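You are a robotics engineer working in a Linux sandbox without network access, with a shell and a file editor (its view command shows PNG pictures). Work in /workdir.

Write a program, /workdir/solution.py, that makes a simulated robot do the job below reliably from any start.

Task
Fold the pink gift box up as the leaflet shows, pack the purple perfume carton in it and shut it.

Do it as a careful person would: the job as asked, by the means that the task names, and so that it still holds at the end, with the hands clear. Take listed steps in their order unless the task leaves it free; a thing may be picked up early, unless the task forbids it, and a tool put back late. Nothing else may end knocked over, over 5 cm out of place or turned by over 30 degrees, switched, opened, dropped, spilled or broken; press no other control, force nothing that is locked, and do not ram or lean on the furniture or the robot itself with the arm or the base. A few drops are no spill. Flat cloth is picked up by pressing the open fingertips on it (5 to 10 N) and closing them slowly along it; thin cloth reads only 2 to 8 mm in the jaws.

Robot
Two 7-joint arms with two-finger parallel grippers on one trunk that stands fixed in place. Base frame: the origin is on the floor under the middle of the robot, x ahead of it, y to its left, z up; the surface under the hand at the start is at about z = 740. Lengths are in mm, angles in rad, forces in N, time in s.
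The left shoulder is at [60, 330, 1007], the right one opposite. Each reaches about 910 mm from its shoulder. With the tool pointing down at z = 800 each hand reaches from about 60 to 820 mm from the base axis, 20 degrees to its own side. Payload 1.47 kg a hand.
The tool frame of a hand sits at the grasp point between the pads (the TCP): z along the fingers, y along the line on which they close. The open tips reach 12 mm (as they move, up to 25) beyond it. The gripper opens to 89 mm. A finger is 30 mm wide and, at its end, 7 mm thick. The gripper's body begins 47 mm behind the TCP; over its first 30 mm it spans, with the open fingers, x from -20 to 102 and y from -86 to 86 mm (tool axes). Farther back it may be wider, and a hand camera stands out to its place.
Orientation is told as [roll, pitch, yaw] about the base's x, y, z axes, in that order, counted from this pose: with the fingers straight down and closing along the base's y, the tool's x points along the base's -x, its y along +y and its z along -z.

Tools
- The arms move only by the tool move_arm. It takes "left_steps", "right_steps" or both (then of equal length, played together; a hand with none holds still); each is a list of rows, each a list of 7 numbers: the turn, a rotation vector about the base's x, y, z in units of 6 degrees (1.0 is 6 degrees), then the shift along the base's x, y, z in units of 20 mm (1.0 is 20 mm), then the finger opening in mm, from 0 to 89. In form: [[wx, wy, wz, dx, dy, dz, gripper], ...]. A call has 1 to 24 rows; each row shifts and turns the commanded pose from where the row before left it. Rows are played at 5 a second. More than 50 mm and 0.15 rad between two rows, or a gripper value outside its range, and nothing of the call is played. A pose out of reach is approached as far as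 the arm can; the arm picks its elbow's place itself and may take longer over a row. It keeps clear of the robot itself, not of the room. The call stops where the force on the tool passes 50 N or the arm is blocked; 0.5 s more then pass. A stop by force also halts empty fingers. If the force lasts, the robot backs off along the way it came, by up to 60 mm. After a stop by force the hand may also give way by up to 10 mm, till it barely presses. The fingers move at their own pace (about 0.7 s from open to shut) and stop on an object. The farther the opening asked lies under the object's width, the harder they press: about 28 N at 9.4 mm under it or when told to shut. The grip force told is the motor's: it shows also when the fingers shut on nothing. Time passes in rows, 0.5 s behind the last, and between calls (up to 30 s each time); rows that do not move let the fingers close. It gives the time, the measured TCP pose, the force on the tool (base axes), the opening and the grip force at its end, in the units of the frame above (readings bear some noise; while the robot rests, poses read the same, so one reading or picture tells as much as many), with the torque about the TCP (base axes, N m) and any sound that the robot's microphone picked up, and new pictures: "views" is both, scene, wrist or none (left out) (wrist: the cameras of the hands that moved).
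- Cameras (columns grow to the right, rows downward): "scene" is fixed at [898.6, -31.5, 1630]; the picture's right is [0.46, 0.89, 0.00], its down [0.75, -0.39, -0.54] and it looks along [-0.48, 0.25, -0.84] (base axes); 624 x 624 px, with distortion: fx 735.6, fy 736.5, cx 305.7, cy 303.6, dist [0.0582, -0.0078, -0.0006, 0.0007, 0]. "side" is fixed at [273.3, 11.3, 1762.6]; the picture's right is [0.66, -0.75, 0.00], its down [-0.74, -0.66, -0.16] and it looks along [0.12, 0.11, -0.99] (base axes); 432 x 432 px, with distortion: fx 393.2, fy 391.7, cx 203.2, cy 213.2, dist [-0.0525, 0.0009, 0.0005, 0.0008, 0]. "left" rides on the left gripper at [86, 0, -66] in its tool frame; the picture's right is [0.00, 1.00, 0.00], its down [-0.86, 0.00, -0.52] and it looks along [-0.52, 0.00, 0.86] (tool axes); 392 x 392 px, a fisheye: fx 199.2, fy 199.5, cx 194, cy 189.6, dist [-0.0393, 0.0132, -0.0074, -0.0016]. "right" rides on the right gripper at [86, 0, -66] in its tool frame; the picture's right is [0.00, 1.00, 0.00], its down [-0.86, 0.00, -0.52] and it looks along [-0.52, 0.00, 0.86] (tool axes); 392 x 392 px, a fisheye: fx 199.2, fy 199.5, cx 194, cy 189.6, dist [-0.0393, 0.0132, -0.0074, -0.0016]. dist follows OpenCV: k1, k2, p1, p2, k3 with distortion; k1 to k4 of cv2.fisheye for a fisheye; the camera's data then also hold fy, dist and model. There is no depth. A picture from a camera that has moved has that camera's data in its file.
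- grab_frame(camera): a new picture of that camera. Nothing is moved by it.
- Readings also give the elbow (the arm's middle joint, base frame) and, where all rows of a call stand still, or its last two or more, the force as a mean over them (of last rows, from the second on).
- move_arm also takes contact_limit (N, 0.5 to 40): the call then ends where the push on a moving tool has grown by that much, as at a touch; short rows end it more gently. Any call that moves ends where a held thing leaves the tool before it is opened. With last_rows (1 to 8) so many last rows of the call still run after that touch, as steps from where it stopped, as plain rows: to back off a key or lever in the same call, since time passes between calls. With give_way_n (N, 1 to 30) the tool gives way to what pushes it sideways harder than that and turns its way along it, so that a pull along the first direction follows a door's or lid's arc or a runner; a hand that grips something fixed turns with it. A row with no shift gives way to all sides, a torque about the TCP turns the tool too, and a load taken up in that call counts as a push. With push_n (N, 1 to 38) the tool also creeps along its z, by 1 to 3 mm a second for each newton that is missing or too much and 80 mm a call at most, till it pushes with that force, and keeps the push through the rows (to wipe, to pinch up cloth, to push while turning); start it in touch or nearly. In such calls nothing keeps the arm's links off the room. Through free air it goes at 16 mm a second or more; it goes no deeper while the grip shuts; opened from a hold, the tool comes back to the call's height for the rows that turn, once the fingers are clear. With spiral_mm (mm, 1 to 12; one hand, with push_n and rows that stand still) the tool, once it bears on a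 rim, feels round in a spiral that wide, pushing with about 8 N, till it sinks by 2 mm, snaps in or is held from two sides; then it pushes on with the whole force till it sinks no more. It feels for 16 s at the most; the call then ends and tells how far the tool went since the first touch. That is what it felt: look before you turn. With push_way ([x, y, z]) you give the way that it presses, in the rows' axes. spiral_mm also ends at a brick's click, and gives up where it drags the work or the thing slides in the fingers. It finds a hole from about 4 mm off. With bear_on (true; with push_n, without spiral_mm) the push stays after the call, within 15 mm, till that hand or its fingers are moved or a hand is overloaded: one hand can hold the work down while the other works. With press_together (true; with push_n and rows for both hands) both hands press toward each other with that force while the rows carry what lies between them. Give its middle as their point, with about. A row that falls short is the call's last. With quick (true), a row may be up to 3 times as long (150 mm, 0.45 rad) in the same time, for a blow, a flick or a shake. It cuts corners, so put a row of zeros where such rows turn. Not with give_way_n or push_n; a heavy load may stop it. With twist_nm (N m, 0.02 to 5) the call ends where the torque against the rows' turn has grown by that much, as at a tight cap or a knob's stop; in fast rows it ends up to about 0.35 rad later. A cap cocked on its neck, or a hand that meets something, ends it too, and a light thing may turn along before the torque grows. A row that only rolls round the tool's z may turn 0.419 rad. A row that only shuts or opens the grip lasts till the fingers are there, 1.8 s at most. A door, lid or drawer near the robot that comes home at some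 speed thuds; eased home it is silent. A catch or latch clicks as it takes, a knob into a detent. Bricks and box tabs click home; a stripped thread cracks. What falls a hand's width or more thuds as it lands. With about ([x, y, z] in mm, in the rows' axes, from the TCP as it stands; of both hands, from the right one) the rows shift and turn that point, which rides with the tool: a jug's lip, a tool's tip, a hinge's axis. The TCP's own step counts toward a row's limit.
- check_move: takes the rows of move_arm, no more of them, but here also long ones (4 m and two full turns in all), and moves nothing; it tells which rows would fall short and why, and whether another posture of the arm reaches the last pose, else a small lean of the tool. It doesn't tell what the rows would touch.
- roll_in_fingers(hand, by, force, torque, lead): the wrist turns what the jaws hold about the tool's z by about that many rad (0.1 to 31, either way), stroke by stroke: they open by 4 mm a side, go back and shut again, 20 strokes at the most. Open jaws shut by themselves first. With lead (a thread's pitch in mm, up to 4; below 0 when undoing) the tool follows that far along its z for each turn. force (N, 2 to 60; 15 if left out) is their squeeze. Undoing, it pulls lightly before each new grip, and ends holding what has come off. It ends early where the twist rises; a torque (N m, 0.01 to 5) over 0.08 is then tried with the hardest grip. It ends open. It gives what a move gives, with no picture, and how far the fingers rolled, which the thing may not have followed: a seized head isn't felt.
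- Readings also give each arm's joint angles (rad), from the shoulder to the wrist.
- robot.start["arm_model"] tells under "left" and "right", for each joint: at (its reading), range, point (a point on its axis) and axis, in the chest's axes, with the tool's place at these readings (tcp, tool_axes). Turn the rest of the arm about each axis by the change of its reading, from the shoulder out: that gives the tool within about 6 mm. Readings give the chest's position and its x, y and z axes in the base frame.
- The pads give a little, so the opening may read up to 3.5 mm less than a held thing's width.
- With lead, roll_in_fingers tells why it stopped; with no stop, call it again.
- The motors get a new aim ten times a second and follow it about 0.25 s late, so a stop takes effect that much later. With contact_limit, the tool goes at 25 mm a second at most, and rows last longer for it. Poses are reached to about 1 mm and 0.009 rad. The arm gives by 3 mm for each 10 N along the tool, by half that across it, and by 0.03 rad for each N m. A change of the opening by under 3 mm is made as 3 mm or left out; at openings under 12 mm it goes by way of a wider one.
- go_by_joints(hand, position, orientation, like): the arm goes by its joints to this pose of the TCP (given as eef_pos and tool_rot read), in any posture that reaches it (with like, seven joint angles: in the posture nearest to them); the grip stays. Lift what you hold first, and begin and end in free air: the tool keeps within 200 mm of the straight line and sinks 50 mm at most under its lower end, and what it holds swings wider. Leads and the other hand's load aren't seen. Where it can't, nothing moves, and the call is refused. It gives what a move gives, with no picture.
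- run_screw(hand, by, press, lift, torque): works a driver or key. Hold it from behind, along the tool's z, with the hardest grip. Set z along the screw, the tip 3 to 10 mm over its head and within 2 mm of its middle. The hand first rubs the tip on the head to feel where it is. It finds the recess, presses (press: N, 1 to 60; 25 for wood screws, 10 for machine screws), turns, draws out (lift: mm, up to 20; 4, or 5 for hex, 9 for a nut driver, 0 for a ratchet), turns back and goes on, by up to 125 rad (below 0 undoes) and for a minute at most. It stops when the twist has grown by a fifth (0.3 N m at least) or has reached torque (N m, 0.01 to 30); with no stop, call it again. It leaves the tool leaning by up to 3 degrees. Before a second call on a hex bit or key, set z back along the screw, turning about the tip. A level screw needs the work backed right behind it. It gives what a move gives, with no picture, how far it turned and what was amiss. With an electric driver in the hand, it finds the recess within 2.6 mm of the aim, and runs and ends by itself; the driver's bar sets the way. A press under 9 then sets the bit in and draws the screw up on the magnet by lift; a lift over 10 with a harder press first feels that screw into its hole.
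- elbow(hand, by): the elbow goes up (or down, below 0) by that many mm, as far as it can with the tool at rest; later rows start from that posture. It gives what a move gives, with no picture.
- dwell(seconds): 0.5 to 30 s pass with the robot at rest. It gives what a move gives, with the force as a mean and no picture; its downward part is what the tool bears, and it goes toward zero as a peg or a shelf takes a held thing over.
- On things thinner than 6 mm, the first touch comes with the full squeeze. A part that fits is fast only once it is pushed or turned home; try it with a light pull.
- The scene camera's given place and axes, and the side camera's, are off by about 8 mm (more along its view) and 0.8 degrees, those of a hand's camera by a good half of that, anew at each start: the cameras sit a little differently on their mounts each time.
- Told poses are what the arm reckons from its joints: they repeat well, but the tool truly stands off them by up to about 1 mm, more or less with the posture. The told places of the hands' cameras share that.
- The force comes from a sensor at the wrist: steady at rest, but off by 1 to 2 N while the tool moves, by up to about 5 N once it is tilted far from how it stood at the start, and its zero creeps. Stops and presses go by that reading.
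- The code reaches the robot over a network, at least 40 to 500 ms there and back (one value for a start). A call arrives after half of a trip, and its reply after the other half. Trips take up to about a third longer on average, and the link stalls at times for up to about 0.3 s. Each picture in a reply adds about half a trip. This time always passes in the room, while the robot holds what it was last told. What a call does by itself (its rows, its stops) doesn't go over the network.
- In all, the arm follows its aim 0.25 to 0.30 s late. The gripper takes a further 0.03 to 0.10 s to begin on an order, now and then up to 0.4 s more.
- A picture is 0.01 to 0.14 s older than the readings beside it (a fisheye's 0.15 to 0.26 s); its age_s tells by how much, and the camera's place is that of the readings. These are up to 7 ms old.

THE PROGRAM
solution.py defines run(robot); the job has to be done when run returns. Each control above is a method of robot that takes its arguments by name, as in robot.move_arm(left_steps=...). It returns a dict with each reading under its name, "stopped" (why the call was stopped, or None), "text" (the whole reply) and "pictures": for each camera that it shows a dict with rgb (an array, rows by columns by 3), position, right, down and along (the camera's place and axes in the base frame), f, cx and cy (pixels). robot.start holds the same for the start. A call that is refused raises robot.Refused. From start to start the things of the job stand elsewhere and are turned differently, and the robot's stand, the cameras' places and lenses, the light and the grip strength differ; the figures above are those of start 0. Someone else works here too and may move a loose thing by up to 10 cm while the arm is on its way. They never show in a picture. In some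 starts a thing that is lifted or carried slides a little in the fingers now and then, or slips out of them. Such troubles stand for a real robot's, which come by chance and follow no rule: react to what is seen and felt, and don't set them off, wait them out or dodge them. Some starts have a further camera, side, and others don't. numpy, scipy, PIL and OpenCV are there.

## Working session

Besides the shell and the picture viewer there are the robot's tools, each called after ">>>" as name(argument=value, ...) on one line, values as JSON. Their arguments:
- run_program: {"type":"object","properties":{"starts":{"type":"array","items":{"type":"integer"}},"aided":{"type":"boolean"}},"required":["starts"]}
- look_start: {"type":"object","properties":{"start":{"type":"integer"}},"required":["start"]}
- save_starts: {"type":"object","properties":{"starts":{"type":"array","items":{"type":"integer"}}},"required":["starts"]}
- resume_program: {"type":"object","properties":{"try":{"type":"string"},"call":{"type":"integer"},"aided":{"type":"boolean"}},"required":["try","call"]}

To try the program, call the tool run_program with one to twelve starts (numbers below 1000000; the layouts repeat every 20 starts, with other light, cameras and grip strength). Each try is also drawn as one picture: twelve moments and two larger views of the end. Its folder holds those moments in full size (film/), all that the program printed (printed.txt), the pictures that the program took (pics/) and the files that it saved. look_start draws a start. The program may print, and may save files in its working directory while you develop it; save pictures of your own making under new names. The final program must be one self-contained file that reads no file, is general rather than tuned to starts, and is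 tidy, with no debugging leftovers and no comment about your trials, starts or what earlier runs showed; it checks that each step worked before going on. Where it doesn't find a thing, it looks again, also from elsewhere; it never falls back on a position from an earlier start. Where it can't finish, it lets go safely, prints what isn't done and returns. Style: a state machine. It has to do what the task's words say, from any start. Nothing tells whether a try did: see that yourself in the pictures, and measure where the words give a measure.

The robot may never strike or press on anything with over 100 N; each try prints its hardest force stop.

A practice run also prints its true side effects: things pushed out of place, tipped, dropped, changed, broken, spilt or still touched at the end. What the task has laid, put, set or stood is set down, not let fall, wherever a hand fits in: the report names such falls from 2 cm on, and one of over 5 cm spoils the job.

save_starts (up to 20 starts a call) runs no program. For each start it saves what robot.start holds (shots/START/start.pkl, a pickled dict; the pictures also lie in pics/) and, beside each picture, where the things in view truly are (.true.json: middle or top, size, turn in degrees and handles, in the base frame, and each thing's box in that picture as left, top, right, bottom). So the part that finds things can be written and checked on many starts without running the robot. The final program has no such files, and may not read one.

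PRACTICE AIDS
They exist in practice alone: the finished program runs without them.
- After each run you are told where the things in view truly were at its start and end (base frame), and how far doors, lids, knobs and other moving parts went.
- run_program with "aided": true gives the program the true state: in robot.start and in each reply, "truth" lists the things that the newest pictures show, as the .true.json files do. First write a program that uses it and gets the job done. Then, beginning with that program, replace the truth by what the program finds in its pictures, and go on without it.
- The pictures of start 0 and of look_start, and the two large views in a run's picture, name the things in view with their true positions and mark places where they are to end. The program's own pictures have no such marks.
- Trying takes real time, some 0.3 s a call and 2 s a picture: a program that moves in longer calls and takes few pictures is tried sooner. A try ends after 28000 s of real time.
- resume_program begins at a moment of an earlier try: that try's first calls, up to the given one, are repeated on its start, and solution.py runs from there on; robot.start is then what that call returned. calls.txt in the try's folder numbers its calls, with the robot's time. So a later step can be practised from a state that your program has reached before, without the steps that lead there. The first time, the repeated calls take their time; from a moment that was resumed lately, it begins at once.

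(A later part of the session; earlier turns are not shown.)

```bash
cd /workdir; wc -l dev/*.py; cat dev/s_eyes.py
```

```text
    17 dev/cam.py
    64 dev/dry.py
    28 dev/e1.py
    19 dev/e10.py
    22 dev/e11.py
    18 dev/e12.py
    31 dev/e2.py
    31 dev/e3.py
    22 dev/e4.py
    21 dev/e5.py
    25 dev/e6.py
    20 dev/e7.py
    23 dev/e8.py
     4 dev/e9.py
    27 dev/ev.py
    70 dev/geo.py
   210 dev/lib.py
    12 dev/looks.py
   128 dev/m.py
    18 dev/mont.py
   162 dev/n.py
    68 dev/o.py
   106 dev/p.py
    12 dev/r1.py
    13 dev/r2.py
     7 dev/r3.py
    11 dev/r4.py
    28 dev/r5.py
     3 dev/r6.py
     4 dev/r7.py
   109 dev/s_dev.py
   385 dev/s_eyes.py
     5 dev/s_eyes0.py
   340 dev/s_head.py
   340 dev/s_head_064.py
   850 dev/s_job.py
   850 dev/s_job_064.py
    10 dev/t_el.py
    11 dev/t_ik.py
    25 dev/t_sw.py
    19 dev/t_tuck.py
    23 dev/t_wing.py
    18 dev/t_work.py
    11 dev/tv.py
    29 dev/x_cal.py
  4249 total


# ---------------------------------------------------------------------------------------------- the box's shape

# A panel hangs on its parent by a crease that lies so far from the base's middle, in the direction outward.
# Its outline is that in the flat blank; span is the range in which its fold is looked for.
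Panel = namedtuple("Panel", "parent outward distance span outline")


def blank_panels():
    def mirrored(*half):
        return [*half, *((-x, y) for x, y in reversed(half))]

    panels = {
        "base": Panel(None, Y, 0, None, mirrored((93.2, -54), (93.2, 54))),
        "front": Panel("base", -Y, 54, (0, 120), mirrored((90, -107.3), (90, -54))),
        "back": Panel("base", Y, 54, (0, 120), mirrored((90, 54), (90, 107))),
        "lid": Panel("back", Y, 107, (-60, 92), mirrored((82, 107), (82, 211.6))),
        "tuck": Panel("lid", Y, 211.6, (-20, 110), mirrored((82, 211.6), (82, 245), (70, 258))),
    }
    ear = ((90, 57), (135, 57), (139.5, 62), (139.5, 89.5), (115, 104), (90, 105))
    wing = ((82, 112), (100, 116), (114, 127), (123, 141), (126.7, 157), (126.7, 190), (82, 208))
    for hand, s in SIDE.items():
        for name, parent, span, outline in (
                ("front ear", "front", (-60, 120), [(x, -y) for x, y in ear]),
                ("back ear", "back", (-60, 120), ear),
                ("wing", "lid", (-20, 120), wing),
                ("wall", "base", (0, 90), ((93.2, -55.5), (146.3, -55.5), (146.3, 55.5), (93.2, 55.5))),
                ("top", f"{hand} wall", (0, 94), ((146.3, -52), (153.2, -52), (153.2, 52), (146.3, 52))),
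                ("inner", f"{hand} top", (0, 100), ((153.2, -51.3), (204.6, -48.5), (204.6, 48.5), (153.2, 51.3)))):
            panels[f"{hand} {name}"] = Panel(parent, X * s, outline[0][0], span, [(s * x, y) for x, y in outline])
    return panels


PANELS = blank_panels()
FLAPS = list(PANELS)[1:]
OUTLINES = np.array([[(*corner, 0) for corner in (panel.outline + panel.outline[-1:] * 8)[:8]]
                     for panel in PANELS.values()], float)


def box_shape(box, folds):
    """The corners of all panels and the panels' normals, in the base frame."""
    frames = {"base": (box.axes, box.world((0, 0, HINGE)))}
    for name in FLAPS:
        parent, outward, distance = PANELS[name][:3]
        axes, origin = frames[parent]
        fold = turn((outward[1], -outward[0], 0), folds[name])
        frames[name] = axes @ fold, origin + axes @ (outward - fold @ outward) * distance
    axes, origins = (np.array(part) for part in zip(*frames.values()))
    return OUTLINES @ axes.transpose(0, 2, 1) + origins[:, None], axes[:, :, 2]


def hanging_on(flaps):
    """Marks the panels that move with these flaps."""
    moving = {}
    for name, panel in PANELS.items():
        moving[name] = name in flaps or moving.get(panel.parent, False)
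    return np.array(list(moving.values()))


def edge_samples(spacing=5.0):
    """Points along all outlines, each as its panel, the corners that it lies between, and how far between."""
    samples = []
    for panel, outline in enumerate(OUTLINES):
        for corner in range(8):
            count = int(np.linalg.norm(outline[(corner + 1) % 8] - outline[corner]) / spacing)
            samples += [(panel, corner, (corner + 1) % 8, (i + 0.5) / count) for i in range(count)]
    panel, first, second, part = np.array(samples).T
    return panel.astype(int), first.astype(int), second.astype(int), part[:, None]


EDGE_PANEL, EDGE_FROM, EDGE_TO, EDGE_PART = edge_samples()


def edge_points(corners):
    return corners[EDGE_PANEL, EDGE_FROM] * (1 - EDGE_PART) + corners[EDGE_PANEL, EDGE_TO] * EDGE_PART


def face_points(corners, spacing=16.0):
    """Points spread evenly over these panels."""
    points = []
    for outline in corners:
        middle = np.unique(outline, axis=0).mean(0)
        for a, b in zip(outline, np.roll(outline, -1, 0)):
            count = round(np.linalg.norm(np.cross(a - middle, b - middle)) / 2 / spacing ** 2)
            points += [middle + np.sqrt((i + 0.5) / count) * (a + (b - a) * ((i * 0.618 + 0.5) % 1) - middle)
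                       for i in range(count)]
    return np.array(points)


# ---------------------------------------------------------------------------------------------- seeing

def hand_blocks(opening):
    """Corners of blocks that enclose a hand, in its tool frame."""
    tip, half = finger_reach(opening), opening / 2
    blocks = [[(x, s * y, z) for x in (-17, 17) for ys, z in sections for y in ys] for s in (-1, 1) for sections in (
        (((half - 1, half + 12), tip + 1), ((half - 1, half + 14), tip - 36)),
        (((half - 1, half + 14), tip - 36), ((0, half + 45), tip - 62)),
        (((0, half + 45), tip - 62), ((0, half + 45), -60)))]
    for xs, y, zs in (((-38, 38), 54, (-50, -160)), ((-45, 45), 45, (-160, -330)), ((30, 106), 26, (-44, -130))):
        blocks.append([(x, s * y, z) for x in xs for s in (-1, 1) for z in zs])
    return np.array(blocks, float)


class View:
    """A picture of a hand camera, sorted into pink card, white print and what the hands may hide."""

    def __init__(self, hand, picture, rig, mount):
        self.hand = hand
        self.told = vec(*picture["position"]), np.array([picture[axis] for axis in ("right", "down", "along")]).T
        self.focus, self.centre = vec(picture["f"], picture["fy"]), vec(picture["cx"], picture["cy"])
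        self.angles = np.linspace(0, 1.4, 300)
        self.radii = self.angles * np.polyval([*picture["dist"][::-1], 1], self.angles ** 2)
        self.set_mount(mount)

        red, green, blue = picture["rgb"].astype(np.float32).transpose(2, 0, 1)
        red = np.where((red > 251) & (green < 222), np.maximum(red, 1.42 * green), red)     # red burns out first
        red, green, blue = (cv2.GaussianBlur(channel, (0, 0), 0.6) + 2 for channel in (red, green, blue))
        light = (red + green + blue) / 3
        self.dye = 0.43 * red + 0.57 * blue - green              # none in wood or in grey, however they are lit
        self.pink = np.clip((self.dye / light - 0.035) / 0.08, 0, 1)
        self.shade = np.log(light)
        self.known = (self.clear_of_hands(light.shape, rig) & (light > 0.13 * np.percentile(light, 85))).astype(np.float32)
        blueness = np.log(blue / red)
        seen = self.known > 0
        wood = seen & (blueness < np.percentile(blueness[seen], 25))
        blueness -= np.median(blueness[wood])
        self.purple = ((blueness > 0.7) & (self.pink > 0.5)) * self.known
        self.white = (np.clip((blueness - 0.3) / 0.15, 0, 1) * np.clip((0.15 - self.dye / light) / 0.04, 0, 1)
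                      * np.clip(light / np.median(light[wood]) * 2 - 1.5, 0, 1))

    def set_mount(self, mount):
        """Corrects the camera's told place by a shift along its own axes and a turn about them."""
        position, axes = self.told
        self.position, self.axes = position + axes @ mount[:3], axes @ cv2.Rodrigues(np.radians(mount[3:]))[0]

    def project(self, points):
        local = (points - self.position) @ self.axes
        across = np.hypot(local[..., 0], local[..., 1]) + 1e-9
        radius = np.interp(np.arctan2(across, local[..., 2]), self.angles, self.radii)
        return local[..., :2] * (radius / across)[..., None] * self.focus + self.centre

    def rays(self, pixels):
        flat = (pixels - self.centre) / self.focus
        radius = np.linalg.norm(flat, axis=-1, keepdims=True) + 1e-9
        angle = np.interp(radius, self.radii, self.angles)
        return np.concatenate([flat / radius * np.sin(angle), np.cos(angle)], -1) @ self.axes.T

    def clear_of_hands(self, size, rig):
        rows, columns = np.indices(size)
        clear = (np.hypot(columns - self.centre[0], rows - self.centre[1]) < 0.96 * self.focus[0]).astype(np.uint8)
        clear[rows > self.centre[1] + 0.53 * self.focus[1]] = 0                             # the hand's own body
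        for hand in HANDS:
            blocks = hand_blocks(max(rig.width[hand], 0.0))[:4 + 5 * (hand != self.hand) or None]
            blocks = hand_blocks(max(rig.width[hand], 0.0))[:6 if hand == self.hand else 9]
            for block in blocks @ rig.axes[hand].T + rig.position[hand]:
                points = np.concatenate([(block[:, None] * t + block * (1 - t)).reshape(-1, 3) for t in (0.25, 0.5)])
                points = points[(points - self.position) @ self.axes[:, 2] > 5]
                if len(points) > 2:
                    cv2.fillConvexPoly(clear, cv2.convexHull(self.project(points).round().astype(np.int32)), 0)
        return cv2.erode(clear, np.ones((5, 5), np.uint8)) > 0

    def read(self, image, pixels):
        flat = pixels.reshape(len(pixels), -1, 2).astype(np.float32)
        return cv2.remap(image.astype(np.float32), flat, None, cv2.INTER_LINEAR).reshape(pixels.shape[:-1])

    def faces(self, shape):
        """The corners of the panels' faces that are turned toward the camera."""
        corners, normals = shape
        toward = np.sign(((self.position - corners[:, 0]) * normals).sum(-1, keepdims=True))
        return corners + (normals * toward * CARD / 2)[:, None]

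    def depths(self, rays, shape):
        """How far each ray goes to each panel; endlessly far where it misses."""
        spokes, normals = self.faces(shape) - self.position, shape[1]
        sides = np.cross(spokes, np.roll(spokes, -1, 1))
        sides *= np.sign((sides.sum(1) * spokes.mean(1)).sum(-1))[:, None, None]
        hit = (sides.astype(np.float32) @ rays.T.astype(np.float32)).min(1) >= -1e-3
        return np.where(hit, (spokes[:, 0] * normals).sum(-1, keepdims=True) / (normals @ rays.T + 1e-9), np.inf)

    def find_edges(self, shape, panels, reach):
        """Looks for the end of the pink, within reach (pixels) of where these panels bound the box's outline.

        Returns how many edge samples should show, and for those that do: which they are, the direction across
        the edge, the edge's place in that direction, and how uncertain that is.
        """
        faces = self.faces(shape)
        points = edge_points(faces)
        along = faces[EDGE_PANEL, EDGE_TO] - faces[EDGE_PANEL, EDGE_FROM]
        pixels = self.project(points)
        across = (self.project(points + along * 0.01) - pixels) @ vec((0, 1), (-1, 0))
        across /= np.linalg.norm(across, axis=-1, keepdims=True) + 1e-9
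        inward = self.project(points + (faces.mean(1)[EDGE_PANEL] - points) * 0.01) - pixels
        across *= -np.sign((across * inward).sum(-1, keepdims=True))

        probes = pixels[:, None] + across[:, None] * vec(-3.5, -1, 1, 4)[:, None]
        covered = np.isfinite(self.depths(self.rays(probes.reshape(-1, 2)), shape).min(0)).reshape(-1, 4)
        due = panels[EDGE_PANEL] & (covered == (True, True, False, False)).all(1)
        due = np.flatnonzero(due & (self.read(self.known, probes).min(1) > 0.5))
        if not len(due):
            return 0, due, across[due], np.zeros(0), np.zeros(0)

        offsets = np.arange(-reach - 4, reach + 4.1, 0.5)
        lines = pixels[due, None] + across[due, None] * offsets[:, None]
        pink, dye, known = (np.lib.stride_tricks.sliding_window_view(self.read(image, lines), 17, 1)
                            for image in (self.pink, self.dye, self.known))
        step = (pink[..., 3:8].mean(-1) - pink[..., 9:14].mean(-1)) * (known[..., 2:15].min(-1) > 0.5)
        best = (step - 0.15 * np.abs(offsets[8:-8]) / reach).argmax(1)
        step, dye = step[np.arange(len(due)), best], dye[np.arange(len(due)), best]
        inner, outer = dye[:, :4].mean(1, keepdims=True), dye[:, 13:].mean(1, keepdims=True)
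        share = np.clip((dye[:, 3:14] - outer) / np.maximum(inner - outer, 1e-3), 0, 1)
        found = (step > 0.45) & ((inner - outer)[:, 0] > 3)
        place = (across[due] * pixels[due]).sum(-1) + offsets[8 + best] + (share.sum(1) - 5.5) / 2
        noise = np.hypot(0.4, 0.6 * self.focus[0] / np.linalg.norm(points[due] - self.position, axis=-1))
        return len(due), due[found], across[due][found], place[found], noise[found]


def locate(views, images, points, weights, guess, span, yaws, step):
    """Tries a pattern of weighted points at all places within span of a guess; returns the best and its score."""
    shifts = int(span / step)
    size = shifts + int(np.linalg.norm(points[:, :2], axis=1).max() / step) + 2
    grid = np.moveaxis(np.mgrid[-size:size + 1, -size:size + 1, :1][..., 0], 0, -1) * step + guess.origin
    heights = np.round(points[:, 2] / 12) * 12
    layers = {z: sum(view.read(image * view.known, view.project(grid + Z * z)) for view, image in zip(views, images))
              for z in set(heights)}
    distance = np.linalg.norm((grid - guess.origin)[size - shifts:size + shifts + 1, size - shifts:size + shifts + 1], axis=-1)
    best = None, -np.inf
    for yaw in yaws:
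        cells = np.round((points @ turn(Z, yaw).T)[:, :2] / step).astype(int) + size - shifts
        score = sum(weight * layers[z][i:i + 2 * shifts + 1, j:j + 2 * shifts + 1]
                    for (i, j), z, weight in zip(cells, heights, weights))
        score = score / np.abs(weights).sum() - 0.04 * distance / span - 0.02 * abs(yaw - guess.yaw) / np.ptp(yaws)
        i, j = np.unravel_index(score.argmax(), score.shape)
        if score[i, j] > best[1]:
            best = Place(guess.x + (i - shifts) * step, guess.y + (j - shifts) * step, nearest(yaw, -90)), score[i, j]
    return best


class Eyes:
    """Finds the box and the carton in the hand cameras' pictures."""

    def __init__(self, robot, rig):
        self.robot, self.rig = robot, rig
        self.mounts = {hand: np.zeros(6) for hand in HANDS}

    def views(self, hands=HANDS):
        self.rig.read(self.robot.dwell(seconds=0.5))
        return [View(hand, self.robot.grab_frame(camera=hand)["pictures"][hand], self.rig, self.mounts[hand])
                for hand in hands]

    def place_roughly(self, views, guess, folds, panels, span, turns):
        points = face_points(box_shape(Place(0, 0, 0), folds)[0][panels]) - Z * TABLE
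        yaws = guess.yaw + np.arange(-turns, turns + 1, 4.0)
        return locate(views, [2 * view.pink - 1 for view in views], points, np.ones(len(points)), guess, span, yaws, 4.0)[0]

    def fit_edges(self, views, box, folds, panels, leeway, mount_leeway=np.zeros(6)):
        """Fits the box's place, and the folds and camera mounts within their leeway, to the edges in the views.

        Returns place, folds and mounts, and for each view how many edge samples should show and how many fit.
        """
        start = np.r_[box.x, box.y, box.yaw, [folds[name] for name in FLAPS], *self.mounts.values()]
        scale = np.r_[30, 30, 10, [leeway.get(name, 0) for name in FLAPS], mount_leeway, mount_leeway]
        free = np.flatnonzero(scale)

        def unpack(state):
            return Place(*state[:3]), dict(zip(FLAPS, state[3:-12])), dict(zip(HANDS, state[-12:].reshape(2, 6)))

        def shape_of(state):
            place, angles, mounts = unpack(state)
            for view in views:
                view.set_mount(mounts[view.hand])
            return box_shape(place, angles)

        def errors(state):
            shape = shape_of(state)
            return [((view.project(edge_points(view.faces(shape))[samples]) * across).sum(-1) - place) / noise
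                    for view, (_, samples, across, place, noise) in zip(views, edges)]

        state = start
        for reach, tolerance in ((10, 10), (8, 5), (5, 3), (4, 2), (3, 1.5), (3, 1.5)):
            shape = shape_of(state)
            edges = [view.find_edges(shape, panels, reach) for view in views]
            error = np.concatenate(errors(state))
            slopes = np.array([(np.concatenate(errors(state + np.eye(len(state))[i] * scale[i] * 0.01)) - error) / 0.01
                               for i in free])
            offset, change = (state - start)[free] / scale[free], np.zeros(len(free))
            for _ in range(4):
                weights = 0.25 / (1 + ((error + change @ slopes) / tolerance) ** 2) ** 2    # neighbours err together
                change = -np.linalg.solve(slopes * weights @ slopes.T + np.eye(len(free)),
                                          slopes * weights @ error + offset)
            state = state.copy()
            state[free] += change * scale[free]
        counts = np.array([(edge[0], (np.abs(error) < 2.5).sum()) for edge, error in zip(edges, errors(state))])
        return *unpack(state), counts

    def scan_folds(self, views, box, folds, before):
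        """Tries each flap that may have moved at all its angles, from how it should stand and from how it stood."""
        moving = hanging_on(before)
        pixels = np.moveaxis(np.mgrid[1:392:3, 1:392:3], 0, -1).reshape(-1, 2).astype(float)
        samples = []
        for view in views:
            toward = box.world((0, 40, 60)) - view.position
            rays = view.rays(pixels)
            near = rays @ toward > np.sqrt(max(toward @ toward - 240 ** 2, 0)) - 1e-9 * 0
            keep = near & (view.read(view.known, pixels[None])[0] > 0.5)
            corners, normals = box_shape(box, folds)
            depths = view.depths(rays[keep], (corners[~moving], normals[~moving]))
            samples.append((view, rays[keep], depths.min(0), np.flatnonzero(~moving)[depths.argmin(0)],
                            *(view.read(image, pixels[None, keep])[0] for image in (view.pink, view.shade)),
                            np.clip(np.linalg.norm(toward) / 350, 0.3, 1) ** 2))

        def misfit(angles):
            """Pink outside the box and the want of it inside, and uneven shade within each panel."""
            corners, normals = box_shape(box, angles)
            total = sum(min(abs(angles[name] - folds[name]), 30) for name in before) * 0.1
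            for view, rays, depth, panel, pink, shade, weight in samples:
                depths = view.depths(rays, (corners[moving], normals[moving]))
                panel = np.where(depths.min(0) < depth, np.flatnonzero(moving)[depths.argmin(0)], panel)
                covered = np.isfinite(np.minimum(depths.min(0), depth))
                count, first, second = (np.bincount(panel, pink * covered * shade ** power) for power in range(3))
                total += weight * (np.abs(pink - covered).sum() + 4 * (second - first ** 2 / (count + 1e-9)).sum())
            return total

        def descend(angles):
            for coarse in (True, True, False):
                for name in (name for name in FLAPS if name in before):
                    low, high = PANELS[name].span
                    trials = np.linspace(low, high, 19) if coarse else np.clip(angles[name] + vec(-4, -2, 2, 4), low, high)
                    angles = min([angles, *({**angles, name: angle} for angle in trials)], key=misfit)
            return angles

        return min(descend(folds), descend({**folds, **before}), key=misfit)

    def find_blank(self, views, guess):
        """The flat blank's place, anywhere on the table, or None."""
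        flat, panels = dict.fromkeys(FLAPS, 0.0), hanging_on({"base"})
        box = self.place_roughly(views, guess, flat, panels, 320, 180)
        box, _, _, counts = self.fit_edges(views, box, flat, panels, {}, vec(4, 4, 4, 0.5, 0.5, 0.5))
        due, fitting = counts.sum(0)
        return box if fitting > max(0.7 * due, 120) else None

    def calibrate(self, views, box):
        """Learns the cameras' mounts from many views of the flat blank; returns its place, or None."""
        box, _, mounts, counts = self.fit_edges(views, box, dict.fromkeys(FLAPS, 0.0), hanging_on({"base"}), {},
                                                vec(4, 4, 4, 0.5, 0.5, 0.5))
        self.counts = counts
        if any(fitting < 0.6 * due for due, fitting in counts):
            return None
        self.mounts = mounts
        return box

    def fit_box(self, views, box, folds, before):
        """The box's place and folds, or None. Flaps that may have moved are given with their earlier angles."""
        still = ~hanging_on(before)
        box = self.place_roughly(views, box, folds, still, 130, 40)
        leeway = {name: 0.3 if name.endswith("top") else 2.0 for name in FLAPS}
        box, folds, _, _ = self.fit_edges(views, box, folds, still, leeway)
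        if before:
            folds = self.scan_folds(views, box, folds, before)
        box, folds, _, counts = self.fit_edges(views, box, folds, hanging_on({"base"}), leeway)
        self.counts = counts
        due, fitting = counts.sum(0)
        return (box, folds) if fitting > max(0.6 * due, 40) else None

    def find_carton(self, views, guess):
        """The carton's place, by its white top with purple about it, or None."""
        length, width, height = CARTON
        top = np.mgrid[-1:1:15j, -1:1:7j].reshape(2, -1).T * vec(length / 2 - 3, width / 2 - 3)
        rim = np.mgrid[-1:1:17j, -1:1:9j].reshape(2, -1).T
        rim = rim[np.abs(rim).max(1) == 1] * vec(length / 2 + 5, width / 2 + 5)
        points = np.c_[np.vstack([top, rim]), np.full(len(top) + len(rim), height)]
        weights = np.r_[np.full(len(top), 1 / len(top)), np.full(len(rim), -1 / len(rim))]
        images = [2 * view.white - 1 for view in views]
        place, _ = locate(views, images, points, weights, guess, 330, guess.yaw + np.arange(-90, 90, 6.0), 4.0)
        place, _ = locate(views, images, points, weights, place, 10, place.yaw + np.arange(-8, 9, 1.0), 1.0)
        around = place.world(np.c_[top * 1.4, np.full(len(top), height / 2)])
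        self.counts = []
        for view, image in zip(views, images):
            pixels = view.project(place.world(points))[None]
            score = view.read(image * view.known, pixels)[0] @ weights / 2
            purple = view.read(view.purple, view.project(around)[None]).mean()
            self.counts.append((round(float(score), 2), round(float(purple), 3)))
        if any(score > 0.55 for score, purple in self.counts):
            return place
        return None
```

```bash
cd /workdir; cat dev/s_head.py
```

```text
"""Folds the pink gift box as its leaflet shows, packs the purple perfume carton in it and shuts it.

Lengths are in mm, angles in degrees and forces in N. Most places are given in the box's frame: its origin
lies on the table under the middle of the base, x runs along the box to its right, y toward the lid, z up.
"""
import re
from collections import Counter, namedtuple

import cv2
import numpy as np
from scipy.spatial.transform import Rotation

TABLE = 740.0
HANDS = ("left", "right")
SIDE = {"left": -1, "right": 1}
OTHER = {"left": "right", "right": "left"}
X, Y, Z = np.eye(3)
TOOL_AT_ZERO = np.diag([-1.0, 1.0, -1.0])

CARD = 3.0                      # thickness of the card
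HINGE = CARD / 2                # height of the creases in the flat blank
HALF_LENGTH, HALF_WIDTH = 93.2, 54.0
WALL, LID = 53.1, 104.6         # from crease to crease
CARTON = (120.0, 52.0, 36.0)
GRIP, GRIP_HEIGHT = 48.0, 18.0  # opening that holds the carton gently, and the fingertips' height on it

Pose = namedtuple("Pose", "position axes opening")


class Setback(Exception):
    """A step did not work; the hands are freed, and the robot looks at what is left to do."""


# ---------------------------------------------------------------------------------------------- geometry

def vec(*values):
    return np.array(values, float)


def unit(v):
    return np.asarray(v, float) / np.linalg.norm(v)


def sin(degrees):
    return np.sin(np.radians(degrees))


def cos(degrees):
    return np.cos(np.radians(degrees))


def turn(axis, degrees):
    return cv2.Rodrigues(unit(axis) * np.radians(degrees))[0]


def rotvec(a, b):
    """The rotation vector that takes the axes a to the axes b."""
    return Rotation.from_matrix(b @ a.T).as_rotvec()


def nearest(angle, to, period=360):
    """The angle, changed by whole periods so that it lies nearest to another."""
    return to + (angle - to + period / 2) % period - period / 2


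def steps(start, end, count):
    """Even steps from start (left out) to end."""
    return np.linspace(start, end, count + 1)[1:]


def tool_axes(along, camera):
    """Axes of a tool whose fingers point along one direction, with its camera toward another."""
    z = unit(along)
    x = unit(np.asarray(camera, float) - z * np.dot(camera, z))
    return np.column_stack([x, np.cross(z, x), z])


def lean(x=0.0, y=0.0):
    """Where the fingers point when the wrist leans toward +x and +y by these angles."""
    return unit([-np.tan(np.radians(x)), -np.tan(np.radians(y)), -1.0])


def finger_reach(opening):
    """How far the fingertips stand beyond the TCP; the fingers swing on links 55 mm long."""
    return np.sqrt(55.0 ** 2 - (opening / 2 - 9.0) ** 2) - 29.9


# A finger's back: its distance from the pad, at so far from the tip along the tool.
FINGER_BACK = ((4.5, 0.0), (10.5, -7.0), (41.0, -65.0))
SHUT_TIP = np.array([(x, s * y, z) for x in (-15, 15) for s in (-1, 1) for y, z in FINGER_BACK[:2]])


class Place:
    """A frame on the table top."""

    def __init__(self, x, y, yaw, lift=0.0):
        self.x, self.y, self.yaw = x, y, yaw
        self.origin = vec(x, y, TABLE + lift)
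        self.axes = turn(Z, yaw)

    def world(self, points):
        return self.origin + np.asarray(points, float) @ self.axes.T

    def local(self, points):
        return (np.asarray(points, float) - self.origin) @ self.axes

    def near(self, other, mm, degrees):
        return (np.hypot(self.x - other.x, self.y - other.y) <= mm
                and abs(nearest(self.yaw - other.yaw, 0)) <= degrees)

    def pose(self, tip, along, camera, opening=0.0, offset=(0, 0, 0), floor=1.5):
        """The pose with the middle of the fingertips (or the tool point offset from it) at tip.

        It is raised where a finger would come nearer to the table than floor.
        """
        axes = self.axes @ tool_axes(along, camera)
        middle = self.world(tip) - axes @ vec(*offset)
        corners = np.array([(x, s * (opening / 2 + y), z) for x in (-15, 15) for s in (-1, 1) for y, z in FINGER_BACK])
        lowest = middle[2] + (corners @ axes[2]).min() - TABLE
        middle = middle + Z * max(0.0, floor - lowest)
        return Pose(middle - axes[:, 2] * finger_reach(opening), axes, float(round(opening)))

    def touch(self, point, normal, along, camera, gap=0.0):
        """The pose in which the shut fingers stand gap off the plane through point, on its normal's side."""
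        depth = (SHUT_TIP @ tool_axes(along, camera).T @ normal).min()
        return self.pose(vec(*point) + normal * (gap - depth), along, camera)


# ---------------------------------------------------------------------------------------------- motion

class Arm:
    """Kinematics of one arm: tells what it can reach, and which way round its wrist has to turn."""

    def __init__(self, model, chest):
        self.zero = vec(*model["at"])
        self.low, self.high = np.array(model["range"], float).T
        self.points = np.array(model["point"]) + chest
        self.shafts = np.array([unit(axis) for axis in model["axis"]])
        self.tcp = vec(*model["tcp"]) + chest
        u, _, vt = np.linalg.svd(np.array(model["tool_axes"]).T)
        self.tool = u @ vt
        self.shoulder = self.points[0]

    def forward(self, joints):
        """The tool's position and axes, and each joint's point and axis."""
        rotation, shift, points, shafts = np.eye(3), np.zeros(3), [], []
        turns = Rotation.from_rotvec(self.shafts * (joints - self.zero)[:, None]).as_matrix()
        for point, shaft, step in zip(self.points, self.shafts, turns):
            points.append(rotation @ point + shift)
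            shafts.append(rotation @ shaft)
            shift = shift + rotation @ (point - step @ point)
            rotation = rotation @ step
        return rotation @ self.tcp + shift, rotation @ self.tool, np.array(points), np.array(shafts)

    def solve(self, position, axes, joints, rounds=60, pull=0.3):
        """Joint angles for a pose, found from the given ones with the elbow drawn up, and the error left."""
        for i in range(rounds):
            at, now, points, shafts = self.forward(joints)
            error = np.r_[(position - at) / 300, rotvec(now, axes)]
            jacobian = np.vstack([np.cross(shafts, at - points).T / 300, shafts.T])
            change = jacobian.T @ np.linalg.solve(jacobian @ jacobian.T + 1e-3 * np.eye(6), error)
            if i < rounds - 8:
                wish = np.r_[np.cross(shafts[:3], points[3] - points[:3])[:, 2] / 150, 0, 0, 0, 0]
                wish += 3 * (np.clip(joints, self.low + 0.4, self.high - 0.4) - joints)
                wish -= vec(0, 0, 0.15, 0, 0.05, 0, 0) * joints
                change += (np.eye(7) - np.linalg.pinv(jacobian) @ jacobian) @ wish * pull
            joints = np.clip(joints + change * 0.4 / max(0.4, np.abs(change).max()), self.low + 0.03, self.high - 0.03)
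        return joints, np.linalg.norm(error)

    def posture(self, position, axes):
        """The best joint angles for a pose, and the error left."""
        toward = position - self.shoulder
        swing = np.arctan2(toward[1], toward[0]) * self.shafts[0][2]
        found = [self.solve(position, axes, vec(swing, 0, 0, 1.4, 0, 1.4, roll)) for roll in (-2, 0, 2)]
        return min(found, key=lambda f: f[1] * 1000 - self.forward(f[0])[2][3][2] / 100 + abs(f[0][6]) * 0.1)

    def reaches(self, pose, spare=15.0):
        outward = unit((pose.position - self.shoulder) * vec(1, 1, 0))
        return all(self.posture(pose.position + outward * s * spare, pose.axes)[1] < 0.01 for s in (1, -1))


class Rig:
    """Both arms: keeps their readings and their commanded poses, and turns ways into rows."""

    def __init__(self, robot):
        self.robot = robot
        start = robot.start
        self.arms = {hand: Arm(start["arm_model"][hand], vec(*start["chest position"])) for hand in HANDS}
        self.clicks = 0
        self.read(start)
        self.aim = {hand: Pose(self.position[hand], self.axes[hand], float(np.clip(round(self.width[hand]), 0, 89)))
                    for hand in HANDS}

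    def read(self, reply):
        def each(name):
            return {hand: np.array(reply[f"{hand}_{name}"], float) for hand in HANDS}

        self.position, self.force, self.joints = each("eef_pos"), each("ft_force"), each("joint angles")
        self.elbow = each("elbow")
        self.width = {hand: float(width) for hand, width in each("grip_width").items()}
        self.axes = {hand: Rotation.from_euler("xyz", angles).as_matrix() @ TOOL_AT_ZERO
                     for hand, angles in each("tool_rot").items()}
        self.clicks += sum(line.count("click") for line in reply["text"].splitlines() if line.startswith("heard"))

    def tip(self, hand):
        return self.position[hand] + self.axes[hand][:, 2] * finger_reach(self.width[hand])

    def shifted(self, hand, shift=(0, 0, 0), opening=None):
        aim = self.aim[hand]
        return Pose(aim.position + vec(*shift), aim.axes, aim.opening if opening is None else float(opening))

    def take_stand(self, hand):
        """From here on, count the commanded pose as being where the hand is."""
        self.aim[hand] = Pose(self.position[hand], self.axes[hand], self.aim[hand].opening)

    def divide(self, hand, way, mm, rad):
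        """The way from the commanded pose, in steps of at most so many mm and rad."""
        poses, last = [], self.aim[hand]
        for pose in way:
            shift, spin = pose.position - last.position, rotvec(last.axes, pose.axes)
            count = max(1, int(np.ceil(max(np.linalg.norm(shift) / mm, np.linalg.norm(spin) / rad))))
            poses += [Pose(last.position + shift * t, cv2.Rodrigues(spin * t)[0] @ last.axes, pose.opening)
                      for t in steps(0, 1, count)]
            last = pose
        return poses

    def send(self, hand, poses, **options):
        """One call of move_arm; returns why it was stopped."""
        rows, last = [], self.aim[hand]
        for pose in poses:
            spin, shift = rotvec(last.axes, pose.axes) / np.radians(6), (pose.position - last.position) / 20
            rows.append([float(value) for value in (*spin, *shift, pose.opening)])
            last = pose
        try:
            reply = self.robot.move_arm(**{f"{hand}_steps": rows}, **options)
        except self.robot.Refused as refusal:
            raise Setback(f"a move of the {hand} arm was refused: {refusal}")
        self.aim[hand] = last
        self.read(reply)
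        if reply["stopped"]:
            self.take_stand(hand)
        return reply["stopped"]

    def move(self, hand, way, mm=45.0, rad=0.14, settle=0, loaded=False, carrying=False, **options):
        """Plays a pose or a list of poses; returns whether contact_limit ended it.

        A loaded hand stands off its commanded pose, so its error is left as it is. Card that leaves a loose
        grip stops a call too; that only matters while something is carried.
        """
        poses = self.divide(hand, [way] if isinstance(way, Pose) else way, mm, rad)
        poses += poses[-1:] * settle
        while poses:
            stop = self.send(hand, poses[:24], **options)
            if not stop:
                poses = poses[24:]
            elif "held thing left" in stop and not carrying:
                row = re.search(r"row (\d+)", stop)
                rest = poses[int(row.group(1)) if row else 1:] or poses[-1:]
                poses = self.divide(hand, rest, max(mm, 20.0), rad)
            elif "contact_limit" in options and "as was asked" in stop:
                return True
            else:
                raise Setback(f"the {hand} arm was {stop}")
        if "push_n" in options:
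            self.take_stand(hand)
        elif not loaded:
            self.arrive(hand)
        return False

    def arrive(self, hand):
        """Waits for a hand that lags behind its commanded pose."""
        for _ in range(5):
            was = self.position[hand]
            if np.linalg.norm(was - self.aim[hand].position) < 2.5:
                break
            self.send(hand, [self.aim[hand]])
            if np.linalg.norm(self.position[hand] - was) < 0.5:
                break
        self.take_stand(hand)

    def glide(self, hand, pose, goal):
        """A straight way through free air, on which the wrist turns so as to end at the joint angles goal."""
        arm, start, joints = self.arms[hand], self.aim[hand], self.joints[hand]
        direct, error = joints, 0.0
        for step in self.divide(hand, [pose], 100.0, 0.3):
            direct, left = arm.solve(step.position, step.axes, direct, rounds=12, pull=0.1)
            error = max(error, left)
        way = [pose]
        if error > 0.01 or np.abs(direct - goal).max() > 0.6:
            parts = steps(0, 1, 1 + int(np.abs(goal - joints).max() / 0.27))[:-1]
            way = [Pose(start.position + (pose.position - start.position) * t,
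                        arm.forward(joints + (goal - joints) * t)[1], pose.opening) for t in parts] + way
        self.move(hand, way, mm=80.0, rad=0.3, quick=True)
        if np.linalg.norm(self.position[hand] - pose.position) > 3:
            self.move(hand, pose)

    def roll(self, hand, axes, joints):
        """Turns the tool where it stands. Done by the joints, this keeps the elbow from swinging out."""
        pose = self.aim[hand]._replace(axes=axes)
        goal = self.arms[hand].solve(pose.position, axes, joints)[0]
        angles = Rotation.from_matrix(axes @ TOOL_AT_ZERO).as_euler("xyz")
        try:
            reply = self.robot.go_by_joints(hand=hand, position=pose.position.tolist(), orientation=angles.tolist(),
                                            like=goal.tolist())
        except self.robot.Refused:
            return self.glide(hand, pose, goal)
        self.read(reply)
        self.take_stand(hand)
        if reply["stopped"]:
            raise Setback(f"the {hand} arm was {reply['stopped']}")

    def travel(self, hand, pose, roll_last=False):
        """Goes through free air; a long roll of the wrist is made on its own, before or after the way."""
        arm, start = self.arms[hand], self.aim[hand]
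        if (np.linalg.norm(pose.position - start.position) < 8 and pose.opening == start.opening
                and np.linalg.norm(rotvec(start.axes, pose.axes)) < 0.05):
            return
        goal = arm.posture(pose.position, pose.axes)[0]
        roll = np.eye(7)[6] * (goal[6] - self.joints[hand][6])
        if abs(roll[6]) < 0.7:
            roll[6] = 0
        spin = turn(arm.tool.T @ arm.shafts[6], np.degrees(roll[6]))
        if roll_last:
            self.glide(hand, pose._replace(axes=pose.axes @ spin.T), goal - roll)
            if np.abs(goal - self.joints[hand]).max() > 0.3:
                self.roll(hand, pose.axes, goal)
        else:
            if roll.any():
                self.roll(hand, start.axes @ spin, self.joints[hand] + roll)
            self.glide(hand, pose, goal)

    def push(self, hand, force, way, rows=8, drift=(0, 0, 0), **options):
        """Builds up a push along a way, while the hand drifts so far."""
        poses = [self.shifted(hand, vec(*drift) * t) for t in steps(0, 1, rows)]
        self.move(hand, poses, push_n=force, push_way=[float(v) for v in unit(way)], **options)

    def press_down(self, hand, force, slant=0.33, **options):
        """Pushes down. The arm gives away from its shoulder, which a slant toward it makes up for."""
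        inward = unit((self.arms[hand].shoulder - self.position[hand]) * vec(1, 1, 0))
        self.push(hand, force, slant * inward - Z, **options)
```

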